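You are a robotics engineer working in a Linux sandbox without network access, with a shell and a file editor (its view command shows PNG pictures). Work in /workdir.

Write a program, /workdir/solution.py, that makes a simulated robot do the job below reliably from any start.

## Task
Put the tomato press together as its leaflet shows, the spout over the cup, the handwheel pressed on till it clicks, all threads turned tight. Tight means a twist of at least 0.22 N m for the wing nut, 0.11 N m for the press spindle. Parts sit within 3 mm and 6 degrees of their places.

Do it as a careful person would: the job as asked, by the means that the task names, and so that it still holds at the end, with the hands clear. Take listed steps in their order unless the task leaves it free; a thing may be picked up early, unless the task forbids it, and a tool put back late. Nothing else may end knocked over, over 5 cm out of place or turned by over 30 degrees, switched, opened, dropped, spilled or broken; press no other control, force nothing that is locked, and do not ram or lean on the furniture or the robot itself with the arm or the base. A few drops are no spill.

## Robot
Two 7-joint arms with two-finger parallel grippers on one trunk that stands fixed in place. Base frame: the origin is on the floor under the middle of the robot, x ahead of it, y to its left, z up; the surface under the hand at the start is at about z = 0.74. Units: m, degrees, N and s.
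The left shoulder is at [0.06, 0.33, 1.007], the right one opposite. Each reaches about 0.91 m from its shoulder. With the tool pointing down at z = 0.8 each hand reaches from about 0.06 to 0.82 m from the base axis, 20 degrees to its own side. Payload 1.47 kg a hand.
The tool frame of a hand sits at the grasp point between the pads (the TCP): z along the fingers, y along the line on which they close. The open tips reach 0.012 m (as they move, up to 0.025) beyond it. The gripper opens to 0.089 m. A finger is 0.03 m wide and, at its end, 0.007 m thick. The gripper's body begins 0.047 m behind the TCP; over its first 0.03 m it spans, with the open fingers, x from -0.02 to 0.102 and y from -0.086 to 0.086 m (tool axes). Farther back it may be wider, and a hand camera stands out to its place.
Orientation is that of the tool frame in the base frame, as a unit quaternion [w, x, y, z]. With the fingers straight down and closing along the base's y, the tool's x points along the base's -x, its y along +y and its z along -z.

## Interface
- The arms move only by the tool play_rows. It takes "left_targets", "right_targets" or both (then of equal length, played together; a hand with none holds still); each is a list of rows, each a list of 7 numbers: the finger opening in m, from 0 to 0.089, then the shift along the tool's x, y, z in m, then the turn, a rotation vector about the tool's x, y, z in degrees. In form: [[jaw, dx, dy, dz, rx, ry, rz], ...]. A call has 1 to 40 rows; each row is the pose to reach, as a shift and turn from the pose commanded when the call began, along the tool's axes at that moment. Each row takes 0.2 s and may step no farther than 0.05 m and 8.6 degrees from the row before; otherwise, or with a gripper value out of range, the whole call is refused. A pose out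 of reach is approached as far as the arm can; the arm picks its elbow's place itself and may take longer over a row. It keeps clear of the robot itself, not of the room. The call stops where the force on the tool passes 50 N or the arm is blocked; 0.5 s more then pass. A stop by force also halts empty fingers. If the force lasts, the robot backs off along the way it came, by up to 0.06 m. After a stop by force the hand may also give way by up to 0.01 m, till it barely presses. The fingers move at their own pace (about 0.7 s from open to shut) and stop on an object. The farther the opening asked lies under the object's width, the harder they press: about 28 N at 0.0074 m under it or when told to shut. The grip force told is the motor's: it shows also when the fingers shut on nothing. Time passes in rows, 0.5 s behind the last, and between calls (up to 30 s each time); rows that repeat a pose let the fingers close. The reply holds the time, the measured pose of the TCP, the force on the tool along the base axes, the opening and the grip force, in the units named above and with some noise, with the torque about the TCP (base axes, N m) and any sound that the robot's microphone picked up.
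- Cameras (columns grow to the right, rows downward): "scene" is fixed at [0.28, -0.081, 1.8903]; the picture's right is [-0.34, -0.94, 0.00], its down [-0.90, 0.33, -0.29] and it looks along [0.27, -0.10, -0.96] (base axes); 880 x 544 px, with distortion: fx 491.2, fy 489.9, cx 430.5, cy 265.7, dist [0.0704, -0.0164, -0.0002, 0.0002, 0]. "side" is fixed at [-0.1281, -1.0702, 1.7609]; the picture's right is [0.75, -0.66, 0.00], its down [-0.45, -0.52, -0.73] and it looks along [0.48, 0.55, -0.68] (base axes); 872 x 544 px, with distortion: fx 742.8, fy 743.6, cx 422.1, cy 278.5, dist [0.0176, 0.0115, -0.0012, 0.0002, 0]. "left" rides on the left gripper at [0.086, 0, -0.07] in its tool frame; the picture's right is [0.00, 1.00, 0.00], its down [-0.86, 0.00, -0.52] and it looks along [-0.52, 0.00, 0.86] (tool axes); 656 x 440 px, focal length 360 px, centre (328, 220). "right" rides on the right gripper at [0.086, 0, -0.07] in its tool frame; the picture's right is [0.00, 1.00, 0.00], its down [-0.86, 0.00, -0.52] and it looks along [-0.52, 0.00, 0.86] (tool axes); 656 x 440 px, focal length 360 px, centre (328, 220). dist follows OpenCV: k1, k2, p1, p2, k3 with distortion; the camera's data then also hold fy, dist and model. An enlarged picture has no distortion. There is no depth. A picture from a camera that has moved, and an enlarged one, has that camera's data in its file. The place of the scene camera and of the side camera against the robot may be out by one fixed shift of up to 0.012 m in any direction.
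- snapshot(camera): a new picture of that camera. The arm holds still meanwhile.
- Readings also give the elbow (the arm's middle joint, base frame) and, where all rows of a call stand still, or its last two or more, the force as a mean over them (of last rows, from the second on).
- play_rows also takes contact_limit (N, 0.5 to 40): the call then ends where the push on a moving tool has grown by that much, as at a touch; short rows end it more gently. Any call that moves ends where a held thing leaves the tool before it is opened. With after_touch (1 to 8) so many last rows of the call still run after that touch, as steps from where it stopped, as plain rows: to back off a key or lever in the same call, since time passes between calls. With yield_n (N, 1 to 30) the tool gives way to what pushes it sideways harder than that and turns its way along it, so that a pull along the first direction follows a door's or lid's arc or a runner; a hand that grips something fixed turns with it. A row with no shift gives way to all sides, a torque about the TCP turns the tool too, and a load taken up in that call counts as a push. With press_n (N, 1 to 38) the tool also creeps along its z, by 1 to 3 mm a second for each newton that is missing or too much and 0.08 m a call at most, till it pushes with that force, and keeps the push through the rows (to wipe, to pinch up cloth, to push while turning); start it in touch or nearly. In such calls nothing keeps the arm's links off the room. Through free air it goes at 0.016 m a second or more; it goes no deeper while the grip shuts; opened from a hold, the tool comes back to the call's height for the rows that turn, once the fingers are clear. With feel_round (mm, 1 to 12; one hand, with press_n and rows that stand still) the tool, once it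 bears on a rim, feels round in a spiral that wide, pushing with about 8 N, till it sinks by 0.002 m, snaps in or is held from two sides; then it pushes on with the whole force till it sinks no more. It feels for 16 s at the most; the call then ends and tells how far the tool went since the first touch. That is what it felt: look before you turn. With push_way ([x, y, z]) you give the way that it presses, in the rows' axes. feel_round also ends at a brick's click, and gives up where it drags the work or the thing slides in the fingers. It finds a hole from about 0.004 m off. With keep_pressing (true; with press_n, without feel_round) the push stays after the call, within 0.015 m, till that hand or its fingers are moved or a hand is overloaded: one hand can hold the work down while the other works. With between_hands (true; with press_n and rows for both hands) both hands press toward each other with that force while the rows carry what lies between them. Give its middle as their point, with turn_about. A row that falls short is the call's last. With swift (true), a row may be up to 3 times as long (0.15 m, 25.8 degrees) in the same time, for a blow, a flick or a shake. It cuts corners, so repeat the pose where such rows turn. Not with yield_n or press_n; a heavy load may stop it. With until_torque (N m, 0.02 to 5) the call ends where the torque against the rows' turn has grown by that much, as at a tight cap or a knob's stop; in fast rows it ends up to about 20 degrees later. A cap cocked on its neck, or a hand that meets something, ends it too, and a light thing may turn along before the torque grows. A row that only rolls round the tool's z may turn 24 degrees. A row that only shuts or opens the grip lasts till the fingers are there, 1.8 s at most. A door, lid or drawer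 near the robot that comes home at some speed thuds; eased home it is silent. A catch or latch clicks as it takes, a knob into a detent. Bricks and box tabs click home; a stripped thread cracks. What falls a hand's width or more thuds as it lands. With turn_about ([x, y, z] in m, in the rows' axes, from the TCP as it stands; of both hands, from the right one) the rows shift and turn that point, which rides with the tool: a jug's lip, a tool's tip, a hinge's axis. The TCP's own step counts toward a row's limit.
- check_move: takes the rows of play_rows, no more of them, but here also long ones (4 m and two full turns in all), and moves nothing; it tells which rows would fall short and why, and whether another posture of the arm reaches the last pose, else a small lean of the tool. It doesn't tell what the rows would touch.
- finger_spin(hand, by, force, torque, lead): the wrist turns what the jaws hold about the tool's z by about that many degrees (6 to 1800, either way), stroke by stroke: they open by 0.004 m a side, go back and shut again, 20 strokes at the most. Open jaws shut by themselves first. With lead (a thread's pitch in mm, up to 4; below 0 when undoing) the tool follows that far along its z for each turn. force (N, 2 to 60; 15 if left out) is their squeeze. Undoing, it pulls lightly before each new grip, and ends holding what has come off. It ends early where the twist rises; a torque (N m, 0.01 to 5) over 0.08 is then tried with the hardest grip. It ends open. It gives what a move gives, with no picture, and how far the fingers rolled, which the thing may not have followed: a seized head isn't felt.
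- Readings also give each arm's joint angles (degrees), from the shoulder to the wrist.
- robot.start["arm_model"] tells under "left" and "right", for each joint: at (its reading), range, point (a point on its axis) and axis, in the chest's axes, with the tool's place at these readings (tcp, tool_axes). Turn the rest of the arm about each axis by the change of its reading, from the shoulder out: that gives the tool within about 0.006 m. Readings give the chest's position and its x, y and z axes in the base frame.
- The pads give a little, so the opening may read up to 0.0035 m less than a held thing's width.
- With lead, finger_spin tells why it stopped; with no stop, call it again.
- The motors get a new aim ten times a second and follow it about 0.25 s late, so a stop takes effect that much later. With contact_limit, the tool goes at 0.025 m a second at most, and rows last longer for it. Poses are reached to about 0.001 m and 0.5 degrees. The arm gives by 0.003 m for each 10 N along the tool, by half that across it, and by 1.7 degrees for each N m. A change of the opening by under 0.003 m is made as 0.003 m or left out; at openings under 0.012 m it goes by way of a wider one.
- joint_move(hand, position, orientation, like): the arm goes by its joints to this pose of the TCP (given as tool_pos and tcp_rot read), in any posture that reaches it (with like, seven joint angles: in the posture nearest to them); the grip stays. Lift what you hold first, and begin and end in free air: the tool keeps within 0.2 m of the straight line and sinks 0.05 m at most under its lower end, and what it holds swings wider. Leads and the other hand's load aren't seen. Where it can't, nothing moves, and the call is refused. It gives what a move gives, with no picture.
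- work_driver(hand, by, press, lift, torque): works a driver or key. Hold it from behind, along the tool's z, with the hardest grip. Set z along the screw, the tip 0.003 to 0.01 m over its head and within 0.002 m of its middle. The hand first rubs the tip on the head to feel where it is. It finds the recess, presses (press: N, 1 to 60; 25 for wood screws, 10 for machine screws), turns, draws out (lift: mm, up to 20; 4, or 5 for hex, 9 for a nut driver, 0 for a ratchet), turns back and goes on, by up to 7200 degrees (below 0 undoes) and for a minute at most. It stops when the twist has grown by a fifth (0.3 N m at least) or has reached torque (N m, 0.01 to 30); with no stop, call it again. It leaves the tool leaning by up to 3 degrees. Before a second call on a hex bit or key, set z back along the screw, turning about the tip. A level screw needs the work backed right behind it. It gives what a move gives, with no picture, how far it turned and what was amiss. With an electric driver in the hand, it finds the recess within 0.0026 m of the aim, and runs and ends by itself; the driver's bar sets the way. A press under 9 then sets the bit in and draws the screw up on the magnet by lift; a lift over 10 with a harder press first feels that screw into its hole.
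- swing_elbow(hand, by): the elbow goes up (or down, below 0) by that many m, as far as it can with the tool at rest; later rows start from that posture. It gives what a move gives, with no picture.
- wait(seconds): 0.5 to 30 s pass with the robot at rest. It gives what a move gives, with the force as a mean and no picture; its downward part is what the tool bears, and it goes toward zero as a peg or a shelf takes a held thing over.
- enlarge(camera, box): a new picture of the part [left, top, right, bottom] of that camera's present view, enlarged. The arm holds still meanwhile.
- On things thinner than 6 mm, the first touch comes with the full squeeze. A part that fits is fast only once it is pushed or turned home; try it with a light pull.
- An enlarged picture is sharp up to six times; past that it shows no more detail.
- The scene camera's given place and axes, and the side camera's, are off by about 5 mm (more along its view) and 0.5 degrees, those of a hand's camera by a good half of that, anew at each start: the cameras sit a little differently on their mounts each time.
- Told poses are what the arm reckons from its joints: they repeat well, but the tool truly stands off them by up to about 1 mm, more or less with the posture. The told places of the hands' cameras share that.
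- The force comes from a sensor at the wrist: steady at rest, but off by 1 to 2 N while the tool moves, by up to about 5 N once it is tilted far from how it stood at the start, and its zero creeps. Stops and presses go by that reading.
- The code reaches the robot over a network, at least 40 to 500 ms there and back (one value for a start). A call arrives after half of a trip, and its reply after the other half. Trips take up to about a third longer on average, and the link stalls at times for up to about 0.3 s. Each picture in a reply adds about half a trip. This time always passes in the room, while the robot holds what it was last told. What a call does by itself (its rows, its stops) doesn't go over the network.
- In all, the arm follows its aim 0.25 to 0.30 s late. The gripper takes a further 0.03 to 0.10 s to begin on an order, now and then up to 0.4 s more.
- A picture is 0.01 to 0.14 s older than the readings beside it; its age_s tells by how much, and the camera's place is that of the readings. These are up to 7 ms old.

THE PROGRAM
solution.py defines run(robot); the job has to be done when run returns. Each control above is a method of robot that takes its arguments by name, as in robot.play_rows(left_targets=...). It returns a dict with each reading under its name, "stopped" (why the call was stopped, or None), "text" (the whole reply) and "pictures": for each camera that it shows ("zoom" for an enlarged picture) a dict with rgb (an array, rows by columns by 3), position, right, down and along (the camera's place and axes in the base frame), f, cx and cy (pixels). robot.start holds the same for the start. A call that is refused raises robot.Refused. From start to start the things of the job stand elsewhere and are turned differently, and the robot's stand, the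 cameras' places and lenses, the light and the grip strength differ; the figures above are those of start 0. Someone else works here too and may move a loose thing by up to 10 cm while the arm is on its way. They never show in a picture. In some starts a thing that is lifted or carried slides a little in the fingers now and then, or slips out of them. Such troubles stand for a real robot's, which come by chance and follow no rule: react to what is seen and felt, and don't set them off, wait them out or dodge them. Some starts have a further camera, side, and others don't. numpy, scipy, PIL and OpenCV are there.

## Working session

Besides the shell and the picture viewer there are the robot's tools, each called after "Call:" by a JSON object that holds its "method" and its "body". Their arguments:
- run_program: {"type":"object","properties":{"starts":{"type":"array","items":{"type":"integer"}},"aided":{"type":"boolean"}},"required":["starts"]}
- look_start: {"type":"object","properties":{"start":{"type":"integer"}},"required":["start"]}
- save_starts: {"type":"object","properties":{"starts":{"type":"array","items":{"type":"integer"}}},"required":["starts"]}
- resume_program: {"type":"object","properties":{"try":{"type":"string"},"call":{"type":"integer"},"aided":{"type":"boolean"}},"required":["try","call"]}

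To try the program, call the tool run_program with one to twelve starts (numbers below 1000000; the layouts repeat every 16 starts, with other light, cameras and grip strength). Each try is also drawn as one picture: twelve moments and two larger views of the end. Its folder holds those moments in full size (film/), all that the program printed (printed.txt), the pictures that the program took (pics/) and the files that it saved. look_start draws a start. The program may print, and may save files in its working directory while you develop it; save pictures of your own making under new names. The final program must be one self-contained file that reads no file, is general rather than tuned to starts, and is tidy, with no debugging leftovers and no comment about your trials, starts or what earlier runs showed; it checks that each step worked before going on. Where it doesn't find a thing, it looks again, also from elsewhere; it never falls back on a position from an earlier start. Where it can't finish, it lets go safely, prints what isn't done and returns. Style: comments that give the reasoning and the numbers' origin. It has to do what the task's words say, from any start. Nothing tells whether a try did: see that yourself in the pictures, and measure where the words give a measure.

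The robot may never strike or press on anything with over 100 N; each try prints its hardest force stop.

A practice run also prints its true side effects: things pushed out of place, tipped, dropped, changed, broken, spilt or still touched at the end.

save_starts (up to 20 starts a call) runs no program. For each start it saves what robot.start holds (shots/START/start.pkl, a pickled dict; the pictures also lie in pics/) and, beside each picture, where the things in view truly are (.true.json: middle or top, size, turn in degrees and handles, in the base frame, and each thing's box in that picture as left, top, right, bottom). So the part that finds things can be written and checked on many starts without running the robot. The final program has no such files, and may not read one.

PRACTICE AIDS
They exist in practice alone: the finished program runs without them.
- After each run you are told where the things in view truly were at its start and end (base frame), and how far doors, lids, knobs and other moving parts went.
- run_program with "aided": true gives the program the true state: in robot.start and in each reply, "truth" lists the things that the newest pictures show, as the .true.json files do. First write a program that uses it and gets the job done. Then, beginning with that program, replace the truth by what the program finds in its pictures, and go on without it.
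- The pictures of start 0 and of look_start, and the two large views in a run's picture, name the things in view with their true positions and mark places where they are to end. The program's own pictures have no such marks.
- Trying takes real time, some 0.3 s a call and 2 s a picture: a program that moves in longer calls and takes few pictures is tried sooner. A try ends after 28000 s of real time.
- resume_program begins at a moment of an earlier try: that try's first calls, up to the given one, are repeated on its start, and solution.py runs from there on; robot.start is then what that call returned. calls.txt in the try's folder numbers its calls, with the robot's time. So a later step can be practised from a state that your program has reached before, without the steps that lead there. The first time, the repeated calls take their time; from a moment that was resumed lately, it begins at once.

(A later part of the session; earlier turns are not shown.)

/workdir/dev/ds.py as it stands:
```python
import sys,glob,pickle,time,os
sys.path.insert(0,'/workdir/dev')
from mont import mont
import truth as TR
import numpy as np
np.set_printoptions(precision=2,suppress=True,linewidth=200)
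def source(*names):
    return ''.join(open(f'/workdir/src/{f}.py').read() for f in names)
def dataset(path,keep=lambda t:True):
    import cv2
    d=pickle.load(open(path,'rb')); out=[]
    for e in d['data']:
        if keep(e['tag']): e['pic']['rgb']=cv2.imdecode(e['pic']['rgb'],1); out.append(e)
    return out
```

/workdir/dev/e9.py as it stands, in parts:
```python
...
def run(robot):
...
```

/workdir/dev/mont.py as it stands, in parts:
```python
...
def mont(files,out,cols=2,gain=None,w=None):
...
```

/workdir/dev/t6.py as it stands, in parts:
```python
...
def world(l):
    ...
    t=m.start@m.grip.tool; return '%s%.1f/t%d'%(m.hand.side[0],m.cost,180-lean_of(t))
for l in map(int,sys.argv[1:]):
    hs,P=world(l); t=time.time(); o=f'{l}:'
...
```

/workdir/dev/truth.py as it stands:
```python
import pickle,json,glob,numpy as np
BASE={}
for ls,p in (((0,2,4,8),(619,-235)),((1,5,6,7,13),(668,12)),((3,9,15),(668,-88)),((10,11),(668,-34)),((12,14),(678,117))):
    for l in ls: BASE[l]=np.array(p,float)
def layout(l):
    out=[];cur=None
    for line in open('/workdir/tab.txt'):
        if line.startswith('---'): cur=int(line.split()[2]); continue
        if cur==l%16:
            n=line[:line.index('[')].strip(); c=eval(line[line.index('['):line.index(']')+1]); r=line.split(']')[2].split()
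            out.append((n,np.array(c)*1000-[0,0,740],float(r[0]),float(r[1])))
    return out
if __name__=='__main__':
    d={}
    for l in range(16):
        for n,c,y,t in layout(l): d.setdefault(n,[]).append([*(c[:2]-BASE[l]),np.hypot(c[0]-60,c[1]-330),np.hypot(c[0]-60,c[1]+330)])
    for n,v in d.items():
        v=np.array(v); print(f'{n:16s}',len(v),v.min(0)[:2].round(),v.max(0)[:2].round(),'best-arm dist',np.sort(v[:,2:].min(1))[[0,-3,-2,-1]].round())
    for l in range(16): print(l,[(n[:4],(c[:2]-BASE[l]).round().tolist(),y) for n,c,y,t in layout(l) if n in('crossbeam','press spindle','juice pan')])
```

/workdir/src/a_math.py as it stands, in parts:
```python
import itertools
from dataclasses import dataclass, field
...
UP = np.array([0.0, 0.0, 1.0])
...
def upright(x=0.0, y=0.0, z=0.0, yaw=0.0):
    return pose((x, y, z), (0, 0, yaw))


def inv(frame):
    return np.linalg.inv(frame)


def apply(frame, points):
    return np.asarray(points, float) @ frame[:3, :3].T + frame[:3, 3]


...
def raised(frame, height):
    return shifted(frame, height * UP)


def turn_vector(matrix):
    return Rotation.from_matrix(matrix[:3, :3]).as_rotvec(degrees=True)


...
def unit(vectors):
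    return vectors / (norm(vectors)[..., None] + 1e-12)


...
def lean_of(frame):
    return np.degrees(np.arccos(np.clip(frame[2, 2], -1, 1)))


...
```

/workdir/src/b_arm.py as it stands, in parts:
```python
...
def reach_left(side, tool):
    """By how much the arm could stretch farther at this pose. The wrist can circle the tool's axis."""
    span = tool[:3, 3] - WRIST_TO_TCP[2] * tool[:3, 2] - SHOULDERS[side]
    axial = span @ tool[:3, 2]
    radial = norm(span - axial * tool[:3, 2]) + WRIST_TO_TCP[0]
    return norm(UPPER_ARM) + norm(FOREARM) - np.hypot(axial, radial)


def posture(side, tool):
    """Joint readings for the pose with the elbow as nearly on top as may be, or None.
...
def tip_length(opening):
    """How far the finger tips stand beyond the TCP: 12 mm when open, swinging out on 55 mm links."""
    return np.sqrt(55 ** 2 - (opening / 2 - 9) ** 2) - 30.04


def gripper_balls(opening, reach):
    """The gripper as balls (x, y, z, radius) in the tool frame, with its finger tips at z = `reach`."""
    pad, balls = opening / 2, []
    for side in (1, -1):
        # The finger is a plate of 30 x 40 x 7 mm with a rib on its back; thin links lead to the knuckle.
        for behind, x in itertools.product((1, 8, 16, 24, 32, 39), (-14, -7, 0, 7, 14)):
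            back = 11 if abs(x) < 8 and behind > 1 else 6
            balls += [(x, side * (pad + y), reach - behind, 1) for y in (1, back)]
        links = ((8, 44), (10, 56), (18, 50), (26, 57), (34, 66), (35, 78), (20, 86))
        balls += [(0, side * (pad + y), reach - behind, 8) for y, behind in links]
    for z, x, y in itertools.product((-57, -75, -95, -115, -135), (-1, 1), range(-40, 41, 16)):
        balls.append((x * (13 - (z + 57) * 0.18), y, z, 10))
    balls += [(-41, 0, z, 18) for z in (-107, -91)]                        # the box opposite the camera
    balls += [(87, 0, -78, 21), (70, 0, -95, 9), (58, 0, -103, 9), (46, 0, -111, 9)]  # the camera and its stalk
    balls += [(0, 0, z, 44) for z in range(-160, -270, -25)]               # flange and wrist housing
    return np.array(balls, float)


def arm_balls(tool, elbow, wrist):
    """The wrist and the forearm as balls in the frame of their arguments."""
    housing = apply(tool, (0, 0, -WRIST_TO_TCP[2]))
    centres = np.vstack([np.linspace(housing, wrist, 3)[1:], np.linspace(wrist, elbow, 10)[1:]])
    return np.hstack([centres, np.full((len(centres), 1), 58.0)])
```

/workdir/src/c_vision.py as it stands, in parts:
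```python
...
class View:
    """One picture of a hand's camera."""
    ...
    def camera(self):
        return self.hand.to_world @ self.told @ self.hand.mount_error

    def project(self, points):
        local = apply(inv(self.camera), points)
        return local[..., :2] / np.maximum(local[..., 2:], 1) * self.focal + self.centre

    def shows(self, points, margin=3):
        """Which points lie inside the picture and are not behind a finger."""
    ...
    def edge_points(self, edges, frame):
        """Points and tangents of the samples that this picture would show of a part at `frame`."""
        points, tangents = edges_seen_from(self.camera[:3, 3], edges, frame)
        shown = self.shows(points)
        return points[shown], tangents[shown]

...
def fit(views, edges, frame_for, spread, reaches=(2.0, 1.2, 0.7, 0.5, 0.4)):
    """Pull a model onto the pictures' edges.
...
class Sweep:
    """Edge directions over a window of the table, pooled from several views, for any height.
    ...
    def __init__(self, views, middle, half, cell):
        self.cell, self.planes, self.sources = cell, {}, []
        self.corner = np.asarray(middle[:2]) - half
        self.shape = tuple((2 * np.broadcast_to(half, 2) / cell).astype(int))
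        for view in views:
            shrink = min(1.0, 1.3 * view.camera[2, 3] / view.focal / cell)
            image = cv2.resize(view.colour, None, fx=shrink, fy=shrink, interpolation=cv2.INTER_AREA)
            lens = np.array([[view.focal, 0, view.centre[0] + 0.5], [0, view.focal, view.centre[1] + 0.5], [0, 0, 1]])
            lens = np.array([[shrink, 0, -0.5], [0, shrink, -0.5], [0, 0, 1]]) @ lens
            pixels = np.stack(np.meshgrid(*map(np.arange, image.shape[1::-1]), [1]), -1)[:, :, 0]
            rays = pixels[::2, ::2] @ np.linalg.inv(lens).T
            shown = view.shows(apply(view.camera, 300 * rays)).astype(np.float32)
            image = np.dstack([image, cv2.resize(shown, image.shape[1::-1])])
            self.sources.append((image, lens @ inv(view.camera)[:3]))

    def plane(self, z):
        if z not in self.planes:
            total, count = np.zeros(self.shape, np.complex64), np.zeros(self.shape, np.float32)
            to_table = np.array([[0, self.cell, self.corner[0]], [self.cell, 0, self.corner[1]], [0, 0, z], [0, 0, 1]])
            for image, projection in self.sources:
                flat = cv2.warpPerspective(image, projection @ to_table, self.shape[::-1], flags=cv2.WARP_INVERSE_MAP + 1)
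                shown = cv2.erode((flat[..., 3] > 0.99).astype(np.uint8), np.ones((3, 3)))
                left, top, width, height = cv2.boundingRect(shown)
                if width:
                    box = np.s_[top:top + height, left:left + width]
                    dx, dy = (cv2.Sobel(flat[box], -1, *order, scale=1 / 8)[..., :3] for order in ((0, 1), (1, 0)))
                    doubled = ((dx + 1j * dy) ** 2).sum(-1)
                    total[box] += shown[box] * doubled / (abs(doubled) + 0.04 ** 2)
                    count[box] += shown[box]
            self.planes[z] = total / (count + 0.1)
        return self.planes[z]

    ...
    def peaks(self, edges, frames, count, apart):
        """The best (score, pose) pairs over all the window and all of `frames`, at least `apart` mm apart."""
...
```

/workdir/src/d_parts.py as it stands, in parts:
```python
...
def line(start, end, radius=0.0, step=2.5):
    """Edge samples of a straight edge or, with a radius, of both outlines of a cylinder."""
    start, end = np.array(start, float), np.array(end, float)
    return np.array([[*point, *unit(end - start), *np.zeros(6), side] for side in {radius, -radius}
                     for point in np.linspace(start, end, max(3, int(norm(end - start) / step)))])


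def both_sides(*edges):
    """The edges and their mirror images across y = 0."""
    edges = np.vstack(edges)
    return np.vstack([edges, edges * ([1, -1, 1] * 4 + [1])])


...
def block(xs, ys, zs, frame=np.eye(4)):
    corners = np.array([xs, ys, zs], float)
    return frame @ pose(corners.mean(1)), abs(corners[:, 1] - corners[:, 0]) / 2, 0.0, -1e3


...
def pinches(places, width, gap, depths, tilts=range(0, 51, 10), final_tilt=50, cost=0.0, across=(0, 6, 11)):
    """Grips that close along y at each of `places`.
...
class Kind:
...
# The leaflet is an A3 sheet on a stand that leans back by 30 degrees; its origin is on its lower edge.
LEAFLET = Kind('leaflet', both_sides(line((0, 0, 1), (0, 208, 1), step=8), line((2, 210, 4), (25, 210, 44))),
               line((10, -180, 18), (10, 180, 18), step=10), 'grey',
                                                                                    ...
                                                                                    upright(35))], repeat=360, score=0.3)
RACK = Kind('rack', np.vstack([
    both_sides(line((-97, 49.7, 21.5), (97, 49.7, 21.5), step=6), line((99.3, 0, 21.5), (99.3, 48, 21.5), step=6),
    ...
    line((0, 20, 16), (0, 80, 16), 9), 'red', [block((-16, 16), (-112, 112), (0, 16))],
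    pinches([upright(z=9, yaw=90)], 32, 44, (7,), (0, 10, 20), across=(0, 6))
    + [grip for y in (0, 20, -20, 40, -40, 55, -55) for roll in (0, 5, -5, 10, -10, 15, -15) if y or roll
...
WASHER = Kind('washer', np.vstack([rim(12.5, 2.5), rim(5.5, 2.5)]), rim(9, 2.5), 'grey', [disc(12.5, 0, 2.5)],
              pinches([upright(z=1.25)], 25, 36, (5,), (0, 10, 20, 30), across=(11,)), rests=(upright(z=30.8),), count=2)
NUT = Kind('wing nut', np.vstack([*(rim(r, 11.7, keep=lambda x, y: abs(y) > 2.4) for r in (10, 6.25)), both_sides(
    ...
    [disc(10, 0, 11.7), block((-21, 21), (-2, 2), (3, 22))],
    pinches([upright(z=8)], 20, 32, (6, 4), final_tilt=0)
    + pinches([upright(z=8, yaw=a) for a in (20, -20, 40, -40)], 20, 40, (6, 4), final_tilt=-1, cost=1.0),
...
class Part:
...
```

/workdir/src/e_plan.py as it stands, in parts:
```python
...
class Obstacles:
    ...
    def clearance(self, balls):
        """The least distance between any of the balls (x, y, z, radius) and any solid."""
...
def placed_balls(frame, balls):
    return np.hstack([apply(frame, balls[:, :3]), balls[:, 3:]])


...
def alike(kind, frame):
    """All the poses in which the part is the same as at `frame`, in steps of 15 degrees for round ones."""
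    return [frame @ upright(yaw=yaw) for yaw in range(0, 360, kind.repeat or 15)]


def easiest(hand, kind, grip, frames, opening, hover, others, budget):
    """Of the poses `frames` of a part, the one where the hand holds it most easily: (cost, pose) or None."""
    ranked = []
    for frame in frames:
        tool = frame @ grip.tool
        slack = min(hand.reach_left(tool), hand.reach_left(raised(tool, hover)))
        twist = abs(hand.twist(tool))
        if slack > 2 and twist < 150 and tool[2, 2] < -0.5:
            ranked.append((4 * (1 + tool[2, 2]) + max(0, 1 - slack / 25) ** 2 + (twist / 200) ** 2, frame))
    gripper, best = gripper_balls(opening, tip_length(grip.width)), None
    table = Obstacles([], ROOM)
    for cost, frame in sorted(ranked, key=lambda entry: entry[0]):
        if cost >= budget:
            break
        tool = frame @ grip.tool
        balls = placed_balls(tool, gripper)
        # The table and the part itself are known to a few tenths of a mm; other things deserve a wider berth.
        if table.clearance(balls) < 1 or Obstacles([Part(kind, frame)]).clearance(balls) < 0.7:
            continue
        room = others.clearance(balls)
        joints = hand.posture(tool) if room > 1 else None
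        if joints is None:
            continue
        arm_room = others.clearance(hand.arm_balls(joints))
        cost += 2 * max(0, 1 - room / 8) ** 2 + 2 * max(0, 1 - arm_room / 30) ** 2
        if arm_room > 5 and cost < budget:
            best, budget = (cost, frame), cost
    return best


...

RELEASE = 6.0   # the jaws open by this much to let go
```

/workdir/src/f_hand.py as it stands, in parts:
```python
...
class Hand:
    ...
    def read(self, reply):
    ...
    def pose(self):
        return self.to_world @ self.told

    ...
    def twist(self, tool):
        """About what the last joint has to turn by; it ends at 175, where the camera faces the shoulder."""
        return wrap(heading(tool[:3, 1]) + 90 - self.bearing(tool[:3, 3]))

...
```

View /workdir/start0/pics/000_side.png

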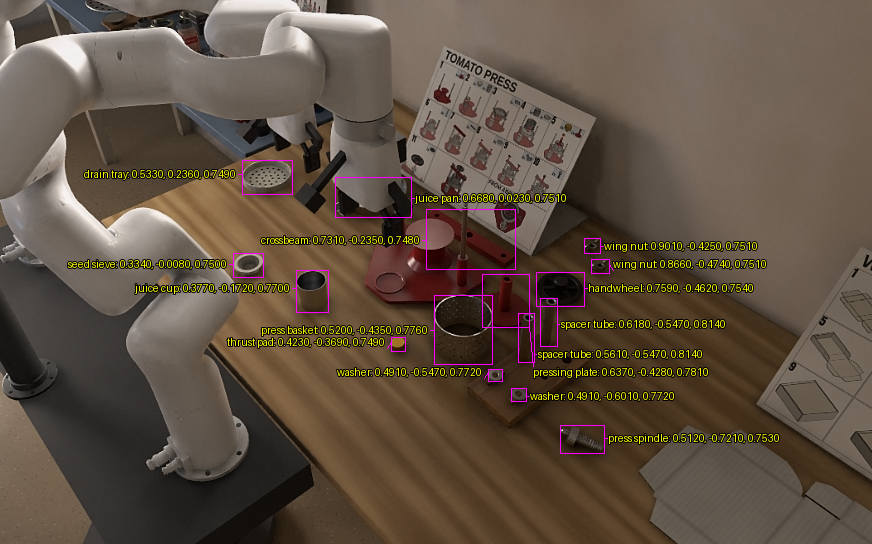

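```bash
cd /workdir; ls pics runs; cat dev/t2.py dev/t4.py dev/mont.py; sed -n 1,20p tab.txt
```

```text
pics:
m.png
m1.png
m2.png
sc0.png
sc1.png
sc2.png
sc3.png

runs:
001_start0
003_start0
004_start0
005_start0
006_start0
007_start0
008_start0
009_start12
010_start16
010_start17
010_start18
010_start19
010_start22
010_start23
010_start25
010_start28
import sys; sys.path.insert(0,'/workdir/dev')
from ds import *
exec(source('a_math','b_arm','c_vision','d_parts'))
class H:
    def __init__(s): s.opening=89; s.mount_error=np.eye(4); s.to_world=np.eye(4)
def calibrate(vs,h,B,E,sp=(5,5,2,1,3,3,3,.3,.3,.3)):
    def ff(u):
        h.mount_error=pose(u[4:7],u[7:10]); return B@upright(*u[:4])
    return fit(vs,E,ff,sp,(7,7,5,4,3,2,1.2,.7,.5,.4))
def load(run,keep):
    hs={'left':H(),'right':H()}; vs=[]
    for e in dataset(run+'/data.pkl',keep):
        hs[e['side']].opening=e['opening']; v=View(e['pic'],hs[e['side']]); v.tag=e['tag']; v.side=e['side']; vs.append(v)
    return hs,vs
if __name__=='__main__':
  for run in sorted(glob.glob('runs/010_*')):
    st=int(run.split('start')[1]); hs,vs=load(run,lambda t:t[:3] in('cal','rod'))
    touch=[l.split()[1:3] for l in open(run+'/log.txt') if 'TOUCH' in l][0]
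    for side,h in hs.items():
        cv=[v for v in vs if v.side==side and v.tag[:3]=='cal']; t=time.time()
        B,s=calibrate(cv,h,upright(*TR.BASE[st%16]),EDGES['base'])
        m=h.mount_error.copy()
        if len(sys.argv)>1:
            def ff(u): h.mount_error=m@pose(u[4:7],u[7:10]); return B@upright(*u[:4])
            B,s=fit(cv,BASE_RIMS,ff,(5,5,2,1,3,3,3,.3,.3,.3),(1,.7,.5,.4))
        print(st,side[0],B[:3,3]-np.r_[TR.BASE[st%16],0],round(yaw_of(B),2),round(s,2),h.mount_error[:3,3],turn_vector(h.mount_error),'touch %.2f'%(float(touch[1])-80) if touch[0]==side else '',end=' ')
        for v in vs:
            if v.side==side and v.tag[:3]=='rod':
                F,s=fit([v],rim(4.25,ROD_TOP),lambda u:B@upright(u[0],u[1]+(94 if side=='left' else -94)),(2,2),(1.5,1,.5,.3)); d=(inv(B)@F)[:2,3]; print((d-[0,94 if side=='left' else -94]).round(1),end='')
        print()
import sys; sys.path.insert(0,'/workdir/dev')
from t3 import *
FR.update(tube=[upright(z=21.5)],washer=[upright(z=30.8)])
FACE={'cup':rim(27.1,60),'sieve':rim(25.5,21),'pan':rim(40,3),'tray':rim(55,18),'basket':rim(50.2,72),'plate':rim(35,6),'pad':rim(5,17.5),'tube':rim(7.7,104),'beam':line((0,-80,16),(0,80,16),8),'washer':rim(9,2.5),'nut':rim(8.1,11.7),'spindle':line((0,0,5),(0,0,60)),'wheel':rim(39.5,11)}
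for run in sorted(glob.glob('runs/010_*'))[int(sys.argv[1])::int(sys.argv[2])]:
    st,hs,vs,tr=ready(run); t=time.time()
    for v in vs: v.med=np.median(v.colour[::8,::8].reshape(-1,3),0)
    sw=Sweep(vs,(-10,0),np.array([370,580]),1.25); out=[]
    for k in ('pad','tube','washer','nut','spindle','sieve'):
        pk=sw.peaks(EDGES[k][::2],FR[k],4,20); T=[c for n,c,y,t in tr if n==k]; o=f'{st} {k}:'
        for s,F in pk:
            c=apply(F,(0,0,34.5 if k=='spindle' else 0)); near=[v for v in vs if v.shows(c)]
            G,sh=fit(near,EDGES[k],lambda u:shifted(F@pose(turn=F[:3,:3].T@(0,0,u[2])),(*u[:2],0)),(3,3,8),(2,1.2,.7))
            c=apply(G,(0,0,34.5 if k=='spindle' else 8.75)); d=min(norm((c-x)[:2]) for x in T); P=apply(G,FACE[k][:,:3])
            col=np.concatenate([sample(v.colour,v.project(P))[v.shows(P)]-v.med for v in near] or [np.zeros((1,3))])
            o+=' | %.2f %.2f%s n%d %s'%(s,sh,'*%.1f'%d if d<6 else '',len(near),' '.join('%.1f'%x for x in np.median(col,0)))
        print(o,flush=True)
import sys
from PIL import Image, ImageDraw
import numpy as np
def mont(files,out,cols=2,gain=None,w=None):
    ims=[Image.open(f).convert('RGB') if isinstance(f,str) else Image.fromarray(f) for f in files]
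    if w: ims=[i.resize((w,int(i.height*w/i.width)),Image.LANCZOS) for i in ims]
    W=max(i.width for i in ims);H=max(i.height for i in ims)
    M=Image.new('RGB',(W*cols,H*((len(ims)+cols-1)//cols)))
    for k,i in enumerate(ims):
        if gain: i=Image.fromarray((255*(np.array(i)/255.)**gain).astype('uint8'))
        if isinstance(files[k],str): ImageDraw.Draw(i).text((2,2),files[k].split('/')[-1],fill=(0,255,255))
        M.paste(i,((k%cols)*W,(k//cols)*H))
    M.save(out)
if __name__=='__main__':
    a=sys.argv[1:]; cols=2; gain=None; w=None
    while a[0].startswith('-'):
        if a[0]=='-c': cols=int(a[1])
        if a[0]=='-g': gain=float(a[1])
        if a[0]=='-w': w=int(a[1])
        a=a[2:]
    mont(a,'/workdir/pics/m.png',cols,gain,w)
--- start 0 ['scene', 'right', 'left', 'side'] chest [0.0001, 0.0, 1.0069] [1.0, 0.0004, 0.0] L [0.4611, -0.0403, 0.9799] [0.0, 0.0, 1.0, 0.0] R [0.3471, -0.4138, 1.1058] scene [ 0.28   -0.081   1.8903] (544, 880, 3) 491.2 (440, 656, 3) 360.1
   crossbeam [0.731, -0.235, 0.748] [0.224, 0.032, 0.016] -86.0 0 [0.74, 0.756]
   drain tray [0.533, 0.236, 0.749] [0.112, 0.112, 0.018] 77.0 0 [0.74, 0.758]
   handwheel [0.759, -0.462, 0.754] [0.09, 0.09, 0.028] -101.0 0 [0.74, 0.768]
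   juice cup [0.377, -0.172, 0.77] [0.056, 0.055, 0.06] -100.0 0 [0.74, 0.8]
   juice pan [0.668, 0.023, 0.751] [0.216, 0.175, 0.022] -88.0 0 [0.74, 0.762]
   press basket [0.52, -0.435, 0.776] [0.103, 0.103, 0.072] -90.0 0 [0.74, 0.812]
   press spindle [0.512, -0.721, 0.753] [0.03, 0.03, 0.069] -140.0 80 [0.727, 0.779]
   pressing plate [0.637, -0.428, 0.781] [0.094, 0.094, 0.083] -88.0 0 [0.74, 0.823]
   seed sieve [0.334, -0.008, 0.75] [0.058, 0.057, 0.021] 148.0 0 [0.74, 0.761]
   spacer tube [0.561, -0.547, 0.814] [0.018, 0.017, 0.104] -90.0 0 [0.762, 0.866]
   spacer tube [0.618, -0.547, 0.814] [0.018, 0.017, 0.104] -90.0 0 [0.762, 0.866]
   thrust pad [0.423, -0.369, 0.749] [0.026, 0.026, 0.018] -40.0 0 [0.74, 0.758]
   washer [0.491, -0.601, 0.772] [0.025, 0.024, 0.002] -90.0 0 [0.771, 0.773]
   washer [0.491, -0.547, 0.772] [0.025, 0.024, 0.002] -90.0 0 [0.771, 0.773]
   wing nut [0.866, -0.474, 0.751] [0.042, 0.019, 0.022] 166.0 0 [0.74, 0.762]
   wing nut [0.901, -0.425, 0.751] [0.042, 0.019, 0.022] 175.0 0 [0.74, 0.762]
--- start 1 ['scene', 'right', 'left', 'side'] chest [0.0001, -0.0, 1.0071] [1.0, 0.0004, 0.0] L [0.3705, 0.1278, 1.0786] [0.001, 0.001, 1.0, 0.0] R [0.3978, -0.2367, 1.1106] scene [ 0.3707 -0.3202  1.8511] (544, 880, 3) 451.8 (440, 656, 3) 360.1
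   crossbeam [0.759, 0.005, 0.748] [0.224, 0.032, 0.016] 91.0 0 [0.74, 0.756]
   drain tray [0.709, 0.49, 0.749] [0.112, 0.112, 0.018] 25.0 0 [0.74, 0.758]
```

```bash
cd /workdir; export OMP_NUM_THREADS=1 OPENBLAS_NUM_THREADS=1
sed -i 's/^for l in map(int,sys.argv\[1:\]):/for l in map(int,sys.argv[1:] if __name__=="__main__" else []):/' dev/t6.py
cat > dev/t7.py <<'E'
from t6 import *
hs,P=world(1)
T=Obstacles([],ROOM)
for k,g in ((TRAY,upright(z=83)),(WASHER,upright(0,94,208)),(BEAM,upright(z=187))):
    p=[p for p in P if p.kind is k][0]
    oth=[q for q in P if q is not p]+[Part(PAN,upright(z=80))]+([Part(BEAM,upright(z=187))] if k is WASHER else [])+([Part(PLATE,upright(z=87)),Part(BASKET,upright(z=87))] if k is BEAM else [])
    O=Obstacles(oth)
    for gr in [x for x in k.grips if x.final][:12]:
        b=gripper_balls(gr.gap,tip_length(gr.width)); b2=gripper_balls(gr.width+6,tip_length(gr.width))
        print(k.name,gr.tool[:3,3].round(1),round(180-lean_of(gr.tool)),'own %.1f %.1f'%(Obstacles([Part(k,np.eye(4))]).clearance(placed_balls(gr.tool,b)),Obstacles([Part(k,np.eye(4))]).clearance(placed_balls(gr.tool,b2))),
          'table %.1f'%T.clearance(placed_balls(p.pose@gr.tool,b)),'take %.1f'%max(O.clearance(placed_balls(f@gr.tool,b)) for f in alike(k,p.pose)),'put %.1f'%max(O.clearance(placed_balls(f@gr.tool,b2)) for f in alike(k,g)),
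          'reach',[round(max(h.reach_left(raised(f@gr.tool,37)) for f in alike(k,g))) for h in hs])
E
python3 dev/t7.py
```

```text
tray [ 0.  53.7 31.1] 0 own 2.5 2.5 table 6.5 take 140.9 put 0.4 reach [77, 66]
tray [ 0.  53.7 33.1] 0 own 4.2 3.0 table 8.3 take 141.8 put 0.4 reach [77, 66]
tray [-3.  53.7 30.8] 10 own 0.2 0.2 table 4.2 take 143.7 put 0.4 reach [96, 85]
tray [ 2.9 53.7 31.8] 10 own 1.2 0.8 table 5.2 take 141.6 put -0.4 reach [92, 80]
tray [-3.4 53.7 32.8] 10 own 2.1 2.1 table 6.1 take 144.8 put 0.4 reach [95, 85]
tray [ 2.5 53.7 33.8] 10 own 2.0 0.9 table 7.2 take 142.7 put -0.3 reach [92, 80]
tray [-6.  53.7 30. ] 20 own -1.9 -1.9 table 2.1 take 146.0 put 0.2 reach [132, 121]
tray [-0.4 53.7 32. ] 20 own 0.1 0.1 table 4.1 take 144.6 put -0.2 reach [126, 116]
tray [-6.7 53.7 31.9] 20 own -0.0 -0.0 table 4.0 take 147.1 put 0.3 reach [132, 121]
tray [-1.  53.7 33.9] 20 own 2.0 1.0 table 6.0 take 145.7 put 0.6 reach [127, 116]
tray [  0.  -53.7  31.1] 0 own 2.5 2.5 table 6.5 take 140.9 put 0.4 reach [77, 66]
tray [  0.  -53.7  33.1] 0 own 4.2 3.0 table 8.5 take 141.8 put 0.4 reach [77, 66]
washer [ 7.4  0.  22.7] 10 own 5.9 3.5 table 26.6 take 4.6 put 0.9 reach [64, -30]
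washer [ 3.5  0.  23.7] 20 own 5.9 3.5 table 26.3 take 4.3 put 0.5 reach [111, 17]
washer [-0.4  0.  23.9] 30 own 5.9 3.5 table 26.1 take 4.1 put 0.4 reach [157, 62]
crossbeam [-0.   0.  26.5] 0 own 6.0 3.0 table 2.0 take -20.0 put 20.9 reach [-3, -14]
crossbeam [-0.  -3.  26.2] 10 own 6.0 3.0 table -0.3 take -16.4 put 20.3 reach [19, 9]
crossbeam [-0.   2.9 27.3] 10 own 6.0 3.0 table 0.7 take -18.8 put 20.3 reach [16, 6]
crossbeam [-0.  -6.  25.5] 20 own 6.0 3.0 table -2.4 take -10.8 put 18.6 reach [40, 32]
crossbeam [-0.  -0.4 27.5] 20 own 6.0 3.0 table -0.4 take -14.2 put 19.1 reach [37, 29]
```

```bash
cd /workdir; export OMP_NUM_THREADS=1 OPENBLAS_NUM_THREADS=1
python3 - <<'E'
import re
def sub(f,a,b):
    s=open(f).read(); assert a in s,(f,a); open(f,'w').write(s.replace(a,b))
sub('src/d_parts.py',"pinches([upright(z=9, yaw=90)], 32, 44, (7,), (0, 10, 20), across=(0, 6))","pinches([upright(z=9, yaw=90)], 32, 44, (7, 5), range(0, 41, 10))")
sub('src/d_parts.py',"(5,), (0, 10, 20, 30), across=(11,))","(4,), (0, 10, 20, 30))")
sub('src/e_plan.py',"if room > 1 else None","if room > 0.5 else None")
sub('src/e_plan.py',"RELEASE = 6.0","RELEASE = 5.0")
sub('src/b_arm.py',"def gripper_balls","@functools.cache\ndef gripper_balls")
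sub('src/a_math.py',"import itertools","import functools\nimport itertools")
E
python3 dev/t6.py 1 7 > /tmp/a.txt & python3 dev/t6.py 12 3 > /tmp/b.txt; wait; cat /tmp/a.txt /tmp/b.txt; python3 dev/truth.py | tail -16 | cut -c1-150
```

```text
1: cup:l0.0/t0 siev:l0.6/t0 cros:r6.1/t39[y-23 r0]> pan:l0.0/t0 tray:l1.6/t0 bask:l0.0/t0 plat:r0.3/t9 pad:r0.7/t9 tube:r1.8/t30 tube:r0.4/t9 cros:l1.1/t9 wash:r3.0/t20 wash:r1.2/t0 wing:l2.3/t0 wing:r7.0/t50>r2.1/t0 spin:r3.5/t39 hand:r3.0/t20
7: cup:l0.0/t0 siev:l0.6/t0 cros:NOSTOP(14s) pan:l0.0/t0 tray:l1.6/t0 bask:l0.0/t0 plat:r0.3/t9 pad:r0.7/t9 tube:r1.8/t30 tube:r0.4/t9 cros:NOSTOPNONE(14s) wash:r3.0/t20 wash:r1.2/t0 wing:r2.4/t0>l2.2/t0 wing:r2.2/t0 spin:r3.3/t40 hand:r3.7/t30
12: cup:l0.0/t0 siev:l0.6/t0 cros:NOSTOP(14s) pan:l0.0/t0 tray:l1.6/t0 bask:l0.0/t0 plat:l0.9/t20 pad:r3.1/t8 tube:l1.1/t20 tube:r1.0/t20 cros:NOSTOPNONE(14s) wash:l2.4/t9 wash:l2.3/t9 wing:r2.4/t0>l2.1/t0 wing:NOSTOPNONE spin:r3.4/t40 hand:r3.8/t30
3: cup:l0.0/t0 siev:r0.6/t0 cros:l8.6/t50[y-62 r-4]> pan:l0.2/t0 tray:l1.7/t0 bask:r0.0/t0 plat:r0.3/t9 pad:r0.5/t0 tube:r1.0/t20 tube:r0.2/t0 cros:r0.2/t0 wash:r2.3/t9 wash:r1.2/t0 wing:NOSTOPNONE wing:r2.3/t0 spin:r3.5/t40 hand:r3.7/t30
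0 [('cros', [112.0, 0.0], -86.0), ('juic', [49.0, 258.0], -88.0), ('pres', [-107.0, -486.0], -140.0)]
1 [('cros', [91.0, -7.0], 91.0), ('juic', [1.0, 252.0], -89.0), ('pres', [-85.0, -467.0], -79.0)]
2 [('cros', [125.0, -46.0], -94.0), ('juic', [-10.0, 274.0], -86.0), ('pres', [-257.0, -99.0], 104.0)]
3 [('cros', [123.0, 21.0], -85.0), ('juic', [45.0, 265.0], -89.0), ('pres', [118.0, -393.0], -160.0)]
4 [('cros', [112.0, -5.0], -102.0), ('juic', [29.0, 288.0], -81.0), ('pres', [-259.0, -258.0], 149.0)]
5 [('cros', [125.0, 5.0], -90.0), ('juic', [17.0, 265.0], -84.0), ('pres', [-170.0, -359.0], 24.0)]
6 [('cros', [116.0, 45.0], -88.0), ('juic', [12.0, 268.0], 1.0), ('pres', [70.0, -186.0], 77.0)]
7 [('cros', [141.0, 8.0], -90.0), ('juic', [65.0, 255.0], -86.0), ('pres', [-235.0, -320.0], 179.0)]
8 [('cros', [121.0, 24.0], -80.0), ('juic', [34.0, 262.0], -90.0), ('pres', [165.0, -378.0], -11.0)]
9 [('cros', [93.0, -9.0], -92.0), ('juic', [44.0, 253.0], -92.0), ('pres', [-317.0, -252.0], 23.0)]
10 [('cros', [111.0, -9.0], -91.0), ('juic', [38.0, 247.0], -92.0), ('pres', [-55.0, -234.0], 61.0)]
11 [('cros', [134.0, 22.0], -93.0), ('juic', [35.0, 261.0], -90.0), ('pres', [-64.0, -515.0], -109.0)]
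12 [('cros', [116.0, -62.0], -90.0), ('juic', [32.0, 252.0], -89.0), ('pres', [-203.0, -126.0], 37.0)]
13 [('cros', [134.0, 18.0], -94.0), ('juic', [65.0, 302.0], -89.0), ('pres', [13.0, -222.0], -98.0)]
14 [('cros', [111.0, 56.0], -88.0), ('juic', [12.0, 382.0], 64.0), ('pres', [-90.0, -492.0], -98.0)]
15 [('cros', [119.0, -29.0], -99.0), ('juic', [25.0, 260.0], -96.0), ('pres', [31.0, -488.0], -39.0)]
```

```bash
cd /workdir; export OMP_NUM_THREADS=1 OPENBLAS_NUM_THREADS=1
cat > dev/t8.py <<'E'
from t6 import *
class H:
    def __init__(s): s.opening=89; s.mount_error=np.eye(4); s.to_world=np.eye(4)
def load(run,keep):
    hs={'left':H(),'right':H()}; vs=[]
    for e in dataset(run+'/data.pkl',keep):
        hs[e['side']].opening=e['opening']; v=View(e['pic'],hs[e['side']]); v.tag=e['tag']; v.side=e['side']; v.rgb=e['pic']['rgb']; vs.append(v)
    return hs,vs
def ready(run):
    st=int(run.split('start')[1]); hs,vs=load(run,lambda t:t[:2] in('ca','sv'))
    B=upright(*TR.BASE[st%16])
    for side,h in hs.items():
        def ff(u): h.mount_error=pose(u[4:7],u[7:10]); return B@upright(*u[:4])
        F,s=fit([v for v in vs if v.side==side and v.tag[:2]=='ca'],BASE.edges,ff,(5,5,2,1,3,3,3,.3,.3,.3),(7,7,5,4,3,2,1.2,.7,.5,.4)); h.to_world=inv(F)
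    return st,hs,vs
def draw(v,items):
    im=np.ascontiguousarray(v.rgb.copy())
    for E,F in items:
        p,_=v.edge_points(E,F)
        for x,y in v.project(p): cv2.circle(im,(int(round(x)),int(round(y))),1,(0,255,0),-1)
    return im
if __name__=='__main__':
    st,hs,vs=ready('runs/010_start23')
    sel=[v for v in vs if v.shows(np.array([150,60.,0]),20) or v.shows(np.array([160,-110.,0]),20)]
    print([(v.side,v.tag) for v in sel])
    sel=[v for v in sel if v.tag[:2]=='sv']+[v for v in sel if v.tag[:2]!='sv']
    mont([draw(v,[(LEAFLET.edges,upright(163,85))]) for v in sel[:4]],'pics/m.png',2,0.7)
E
python3 dev/t8.py
```

```text
[('left', 'calz1'), ('left', 'calz2'), ('left', 'calz3'), ('left', 'calz4'), ('left', 'sv11'), ('left', 'sv21'), ('right', 'calz0'), ('right', 'calz1'), ('right', 'calz2'), ('right', 'calz3'), ('right', 'calz5'), ('right', 'sv10'), ('right', 'sv20')]
```

View /workdir/pics/m.png

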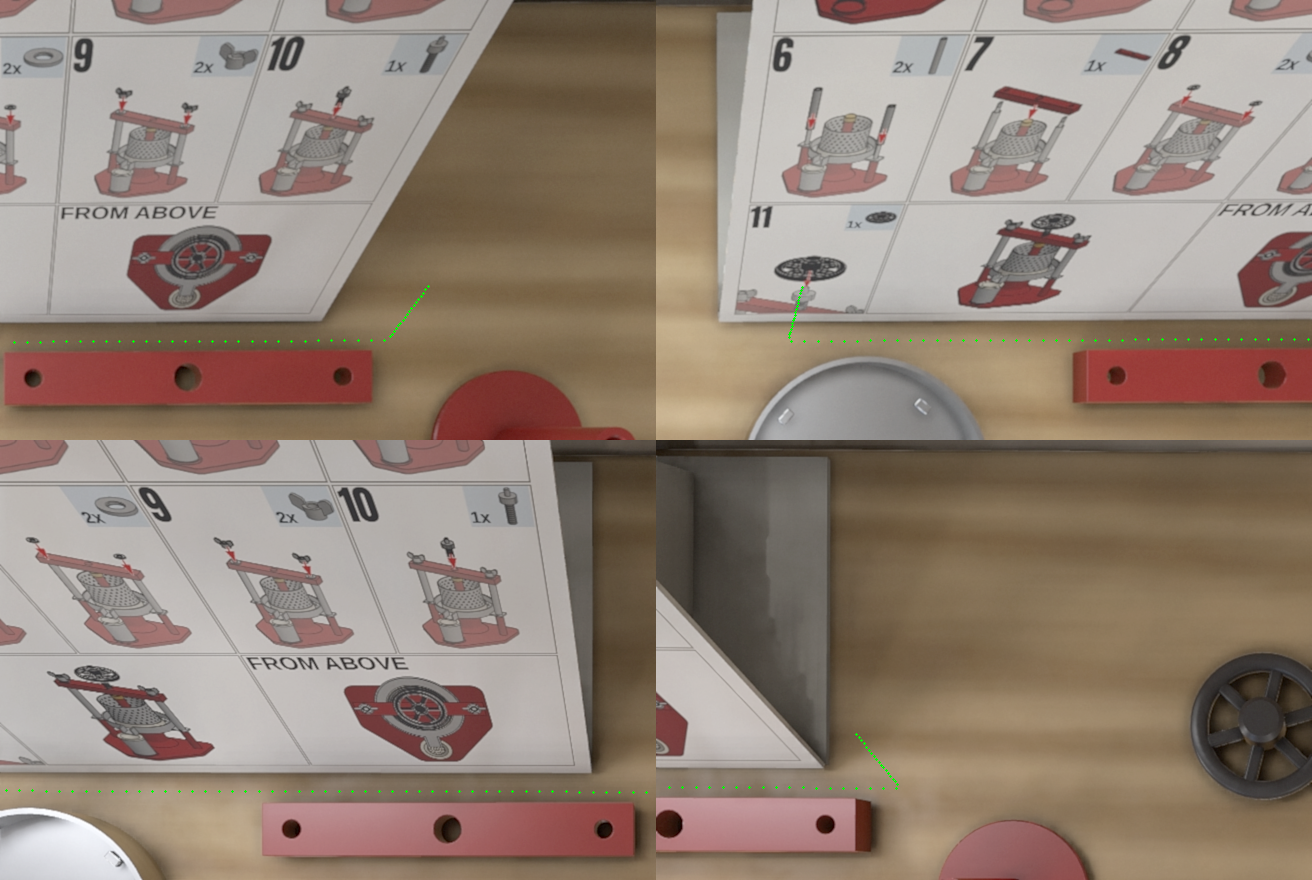

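```bash
cd /workdir; export OMP_NUM_THREADS=1 OPENBLAS_NUM_THREADS=1
python3 - <<'E'
def sub(f,a,b):
    s=open(f).read(); assert a in s,(f,a); open(f,'w').write(s.replace(a,b))
sub('src/c_vision.py',"""            shown = view.shows(apply(view.camera, 300 * rays)).astype(np.float32)
            image = np.dstack([image, cv2.resize(shown, image.shape[1::-1])])
            self.sources.append((image, lens @ inv(view.camera)[:3]))""",
"""            # Steep views count most: in flat ones the parts hide their own rims and each other.
            steep = (unit(rays) @ view.camera[2, :3]) ** 4
            weight = view.shows(apply(view.camera, 300 * rays)) * (steep + 0.02)
            weight = cv2.resize(weight, image.shape[1::-1], interpolation=cv2.INTER_NEAREST)
            self.sources.append((np.dstack([image, weight.astype(np.float32)]), lens @ inv(view.camera)[:3]))""")
sub('src/c_vision.py',"""                shown = cv2.erode((flat[..., 3] > 0.99).astype(np.uint8), np.ones((3, 3)))
                left, top, width, height = cv2.boundingRect(shown)""","""                shown = cv2.erode(flat[..., 3], np.ones((5, 5)))
                left, top, width, height = cv2.boundingRect((shown > 0).astype(np.uint8))""")
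sub('src/c_vision.py',"total / (count + 0.1)","total / (count + 0.02)")
E
cat > dev/t9.py <<'E'
from t8 import *
for run in sorted(glob.glob('runs/010_*'))[int(sys.argv[1])::2]:
    st,hs,vs=ready(run); sv=[v for v in vs if v.tag[:2]=='sv']; t=time.time()
    E=both_sides(line((0,0,1),(0,208,1),step=8),line((2,210,4),(60,210,104),step=4))
    sw=Sweep(sv,(-10,0),np.array([400,580]),2.5)
    pk=sw.peaks(E,[upright(yaw=a) for a in range(-10,11,1)],2,100)
    F=pk[0][1]
    G,s=fit(sv,E,lambda u:F@upright(*u[:4])@pose(turn=(0,u[4],0)),(5,5,3,2,3),(6,4,3,2,1))
    print(st,[(round(s,2),f[:2,3].round().tolist()) for s,f in pk],G[:3,3],turn_vector(G),round(s,2),round(time.time()-t,1),flush=True)
E
python3 dev/t9.py 0 > /tmp/a.txt & python3 dev/t9.py 1 > /tmp/b.txt; wait; cat /tmp/a.txt /tmp/b.txt
```

```text
16 [(np.float64(0.85), [165.0, 88.0]), (np.float64(0.65), [370.0, -352.0])] [164.3   87.73   2.87] [-0.    0.05  1.62] 0.61 3.3
18 [(np.float64(0.87), [165.0, 95.0]), (np.float64(0.64), [165.0, -8.0])] [164.76  95.86   3.65] [-0.   -0.1  -0.15] 0.79 2.9
22 [(np.float64(0.87), [182.0, 90.0]), (np.float64(0.73), [375.0, -368.0])] [182.28  90.68   3.99] [ 0.   -0.07  0.11] 0.68 3.1
25 [(np.float64(0.9), [172.0, 102.0]), (np.float64(0.68), [178.0, 272.0])] [171.47 102.28   3.77] [-0.01 -0.31 -1.88] 0.98 3.4
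17 [(np.float64(0.89), [165.0, 115.0]), (np.float64(0.66), [172.0, 2.0])] [163.93 114.53   3.27] [ 0.01 -0.34  3.55] 0.98 3.4
19 [(np.float64(0.91), [168.0, 78.0]), (np.float64(0.65), [172.0, 248.0])] [167.73  76.01   3.33] [ 0.   -0.16  0.02] 0.83 3.3
23 [(np.float64(0.89), [175.0, 130.0]), (np.float64(0.67), [370.0, -270.0])] [174.24 128.82   5.34] [ 0.   -0.27  0.07] 0.94 3.4
28 [(np.float64(0.86), [172.0, 92.0]), (np.float64(0.71), [378.0, -368.0])] [172.43  90.16   2.94] [ 0.   -0.18  0.18] 0.83 3.2
```

```bash
cd /workdir; export OMP_NUM_THREADS=1 OPENBLAS_NUM_THREADS=1
python3 - <<'E'
def sub(f,a,b):
    s=open(f).read(); assert a in s,(f,a); open(f,'w').write(s.replace(a,b))
s=open('src/d_parts.py').read()
i=s.index("LEAFLET = Kind"); j=s.index("RACK = Kind")
s=s[:i]+"""LEAFLET = Kind('leaflet', both_sides(line((0, 0, 4.5), (0, 208, 4.5), step=8), line((2, 210, 8), (60, 210, 108), step=4)),
               line((10, -180, 22), (10, 180, 22), step=10), 'grey',
               [block((0, 140), (-214, 214), (-100, 325), pose(4.5 * UP, (0, 30, 0))), block((0, 230), (-214, 214), (0, 5))],
               repeat=360, score=0.6)
"""+s[j:]
open('src/d_parts.py','w').write(s)
sub('src/d_parts.py',"(6, 4), final_tilt=0)","(6, 4), final_tilt=30)")
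sub('dev/t6.py',"upright(163,85))]","upright(*{0:(164,88,0,1.6),2:(165,96),6:(182,91),9:(171,102,0,-2),1:(164,114,0,3.5),3:(168,76),7:(174,129),12:(172,90)}.get(l,(180,95))))]")
E
python3 dev/t6.py 7 13 11 5 > /tmp/a.txt & python3 dev/t6.py 12 3 14 15 > /tmp/b.txt; wait; cat /tmp/a.txt /tmp/b.txt
```

```text
7: cup:l0.0/t0 siev:l0.6/t0 cros:NOSTOP(14s) pan:l0.0/t0 tray:l1.6/t0 bask:l0.0/t0 plat:r0.3/t9 pad:r0.7/t9 tube:r1.8/t30 tube:r0.4/t9 cros:NOSTOPNONE(14s) wash:r3.0/t20 wash:r1.2/t0 wing:r3.5/t20 wing:r2.2/t0 spin:r3.3/t40 hand:r3.7/t30
13: cup:l0.0/t0 siev:l0.6/t0 cros:NOSTOP(14s) pan:l0.0/t0 tray:l1.6/t0 bask:l0.0/t0 plat:r4.0/t39 pad:r1.0/t9 tube:r1.8/t30 tube:r0.4/t9 cros:NOSTOPNONE(14s) wash:r3.0/t20 wash:r1.2/t0 wing:r3.4/t19 wing:r2.2/t0 spin:l3.5/t40 hand:l2.2/t9
11: cup:r0.0/t0 siev:l0.6/t0 cros:NOSTOP(14s) pan:l0.0/t0 tray:l1.6/t0 bask:r0.0/t0 plat:r1.1/t20 pad:r0.4/t0 tube:r1.0/t20 tube:r0.4/t9 cros:NOSTOPNONE(14s) wash:r3.0/t20 wash:r1.2/t0 wing:r2.8/t9 wing:r2.3/t0 spin:r3.4/t39 hand:r5.3/t39
5: cup:l0.0/t0 siev:l0.6/t0 cros:NOSTOP(14s) pan:l0.0/t0 tray:l1.6/t0 bask:l0.0/t0 plat:r0.3/t9 pad:r0.7/t9 tube:r1.8/t30 tube:r0.4/t9 cros:NOSTOPNONE(14s) wash:r3.0/t20 wash:r1.2/t0 wing:r3.4/t20 wing:r3.1/t9 spin:r6.9/t14>r3.2/t40(34s) hand:NOSTOPNONE(25s)
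12: cup:l0.0/t0 siev:l0.6/t0 cros:NOSTOP(14s) pan:l0.0/t0 tray:l1.6/t0 bask:l0.0/t0 plat:l0.9/t20 pad:r3.1/t8 tube:l1.1/t20 tube:r1.0/t20 cros:NOSTOPNONE(14s) wash:l2.4/t9 wash:l2.3/t9 wing:r2.4/t0>l2.1/t0 wing:r2.5/t9 spin:r3.4/t40 hand:r3.8/t30
3: cup:l0.0/t0 siev:r0.6/t0 cros:l8.6/t50[y-62 r-4]> pan:l0.2/t0 tray:l1.7/t0 bask:r0.0/t0 plat:r0.3/t9 pad:r0.5/t0 tube:r1.0/t20 tube:r0.2/t0 cros:r0.2/t0 wash:r2.3/t9 wash:r1.2/t0 wing:r2.6/t9 wing:r2.3/t0 spin:r3.5/t40 hand:r3.7/t30
14: cup:r0.0/t0 siev:r0.6/t0 cros:l4.6/t11[y-32 r-4]> pan:l0.9/t0 tray:l1.6/t0 bask:l0.0/t0 plat:r1.7/t30 pad:l0.4/t0 tube:l1.0/t20 tube:r1.0/t20 cros:l0.2/t0 wash:l2.0/t0 wash:r2.3/t9 wing:r2.4/t0>l2.1/t0 wing:r2.4/t9 spin:r3.6/t40 hand:r3.7/t30
15: cup:r0.0/t0 siev:r0.6/t0 cros:r4.0/t30[y-19 r0]> pan:l0.2/t0 tray:l1.7/t0 bask:r0.0/t0 plat:r0.0/t0 pad:r0.4/t0 tube:r1.0/t20 tube:r0.2/t0 cros:r0.1/t0 wash:r2.3/t9 wash:r1.2/t0 wing:r2.4/t9 wing:r7.6/t50>r2.1/t0(5s) spin:r3.5/t40 hand:r4.8/t39
```

```bash
cd /workdir; export OMP_NUM_THREADS=1 OPENBLAS_NUM_THREADS=1
cat > dev/t7.py <<'E'
from t6 import *
T=Obstacles([],ROOM)
def diag(l,k,n=6,grips=None,verbose=True):
    hs,P=world(l); p=[p for p in P if p.kind is k][0]; oth=[q for q in P if q is not p]; O=Obstacles(oth); out=[]
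    for gr in grips or k.grips:
        for h in hs:
            for f in alike(k,p.pose):
                t=f@gr.tool; r=min(h.reach_left(t),h.reach_left(raised(t,30)))
                if r<-15 or abs(h.twist(t))>150: continue
                b=placed_balls(t,gripper_balls(gr.gap,tip_length(gr.width))); j=h.posture(t)
                c=[r,T.clearance(b),Obstacles([Part(k,f)]).clearance(b),O.clearance(b),O.clearance(h.arm_balls(j)) if j is not None else -9]
                out.append((min(c[0]/2,c[1]*3,c[2]*3,c[3],c[4]/3),h.side,np.round(c,1),(inv(p.pose)@t)[:3,3].round(),t[:3,2].round(2),round(gr.cost,1),min(oth,key=lambda q:Obstacles([q]).clearance(b)).kind.name))
    print(l,k.name,p.pose[:3,3],len(out))
    for o in sorted(out,key=lambda o:-o[0])[:n]: print('  ',*o[1:])
if __name__=='__main__':
    diag(7,BEAM); diag(12,BEAM); diag(5,BEAM); diag(5,WHEEL); diag(5,SPINDLE,3)
E
python3 dev/t7.py
```

```text
7 crossbeam [141.   8.   0.] 239
   left [ 1.6 -0.5  4.7  5.7 63.2] [-4. 58. 32.] [ 0.13 -0.64 -0.75] 5.9 leaflet
   left [ 1.  -0.6  4.6  5.6 33.7] [-4. 55. 32.] [ 0.15 -0.5  -0.85] 5.7 leaflet
   left [-4.5 -0.5  4.7  5.7 -9. ] [-4. 23. 32.] [ 0.13 -0.64 -0.75] 3.7 leaflet
   left [-2.1 -0.6  4.6  5.6 -9. ] [-4. 40. 32.] [ 0.15 -0.5  -0.85] 4.5 leaflet
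   left [-0.8 -0.5  4.7  5.7 -9. ] [-4. 43. 32.] [ 0.13 -0.64 -0.75] 4.7 leaflet
   left [-4.1 -0.3  4.7  5.8 -9. ] [-4. 47. 31.] [ 0.11 -0.77 -0.63] 4.9 leaflet
12 crossbeam [124. -62.   0.] 433
   left [ 0.8  1.1  5.4 15.6 24.8] [-2. 62. 30.] [ 0.06 -0.77 -0.64] 4.5 base
   left [ 1.1  0.2  4.8 -0.2 25.2] [-3. 55. 29.] [ 0.17 -0.   -0.98] 4.5 base
   left [ 1.1  0.2  4.8 -0.2 25.2] [-3. 55. 29.] [ 0.17 -0.   -0.98] 4.5 base
   left [ 0.3 -0.2  4.7 12.4 23. ] [-3. 12. 31.] [ 0.17 -0.17 -0.97] 3.1 base
   left [ 6.2 -0.2  4.7  2.8 12.6] [-3. 32. 31.] [ 0.17 -0.17 -0.97] 4.1 base
   left [10.2 -0.2  4.7 -0.5  3. ] [-3. 47. 31.] [ 0.17 -0.17 -0.97] 5.3 base
5 crossbeam [125.   5.   0.] 438
   left [ 0.4  0.8  5.4 23.1 64.7] [-2. 58. 31.] [ 0.07 -0.64 -0.76] 4.3 leaflet
   left [ 4.8 -0.3  4.7 19.7 34. ] [-4.  7. 31.] [ 0.11 -0.77 -0.63] 3.6 base
   left [ 0.7 -0.3  4.7 10.2 16. ] [ -4. -13.  31.] [ 0.11 -0.77 -0.63] 3.9 base
   left [ 8.3 -0.3  4.7 24.9 52.1] [-4. 27. 31.] [ 0.11 -0.77 -0.63] 3.9 leaflet
   right [ 2.  -0.3  4.7 24.9 45.3] [ -4. -27.  31.] [ 0.11  0.77 -0.63] 3.9 leaflet
   left [11.2 -0.3  4.7 24.9 70.3] [-4. 47. 31.] [ 0.11 -0.77 -0.63] 4.9 leaflet
5 handwheel [ 212. -145.    0.] 94
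   right [-3.3  6.7 -1.3 -4.4 -9. ] [-8. -5. 35.] [ 0.43  0.25 -0.87] 1.1 leaflet
   right [-9.2  8.7  0.7 -2.2 -9. ] [-5. -9. 36.] [ 0.38  0.66 -0.64] 1.8 leaflet
   right [19.7  8.7  0.7 -4.8  8.6] [-7. -7. 36.] [ 0.54  0.54 -0.64] 1.8 leaflet
   right [-10.3   7.4  -0.6  -3.5  -9. ] [-4. -8. 34.] [ 0.38  0.66 -0.64] 1.3 leaflet
   right [-10.5  12.5   4.5  -3.   -9. ] [-4. -6. 39.] [ 0.38  0.66 -0.64] 2.0 leaflet
   right [35.1  8.7  0.7 -5.4 14.3] [-9. -5. 36.] [ 0.66  0.38 -0.64] 1.8 leaflet
5 spindle [-183.93 -327.72    7.12] 1725
   right [335.    2.7   7.1   1.3 162.5] [-18.  -5.  53.] [ 0.23  0.11 -0.97] 2.1 rack
   right [335.    2.7   7.1   1.3 161.6] [-18.  -5.  53.] [ 0.23  0.11 -0.97] 2.1 rack
   right [306.9   0.6   7.1   1.2 186.5] [-17.  -5.  56.] [ 0.15  0.26 -0.95] 1.9 rack
```

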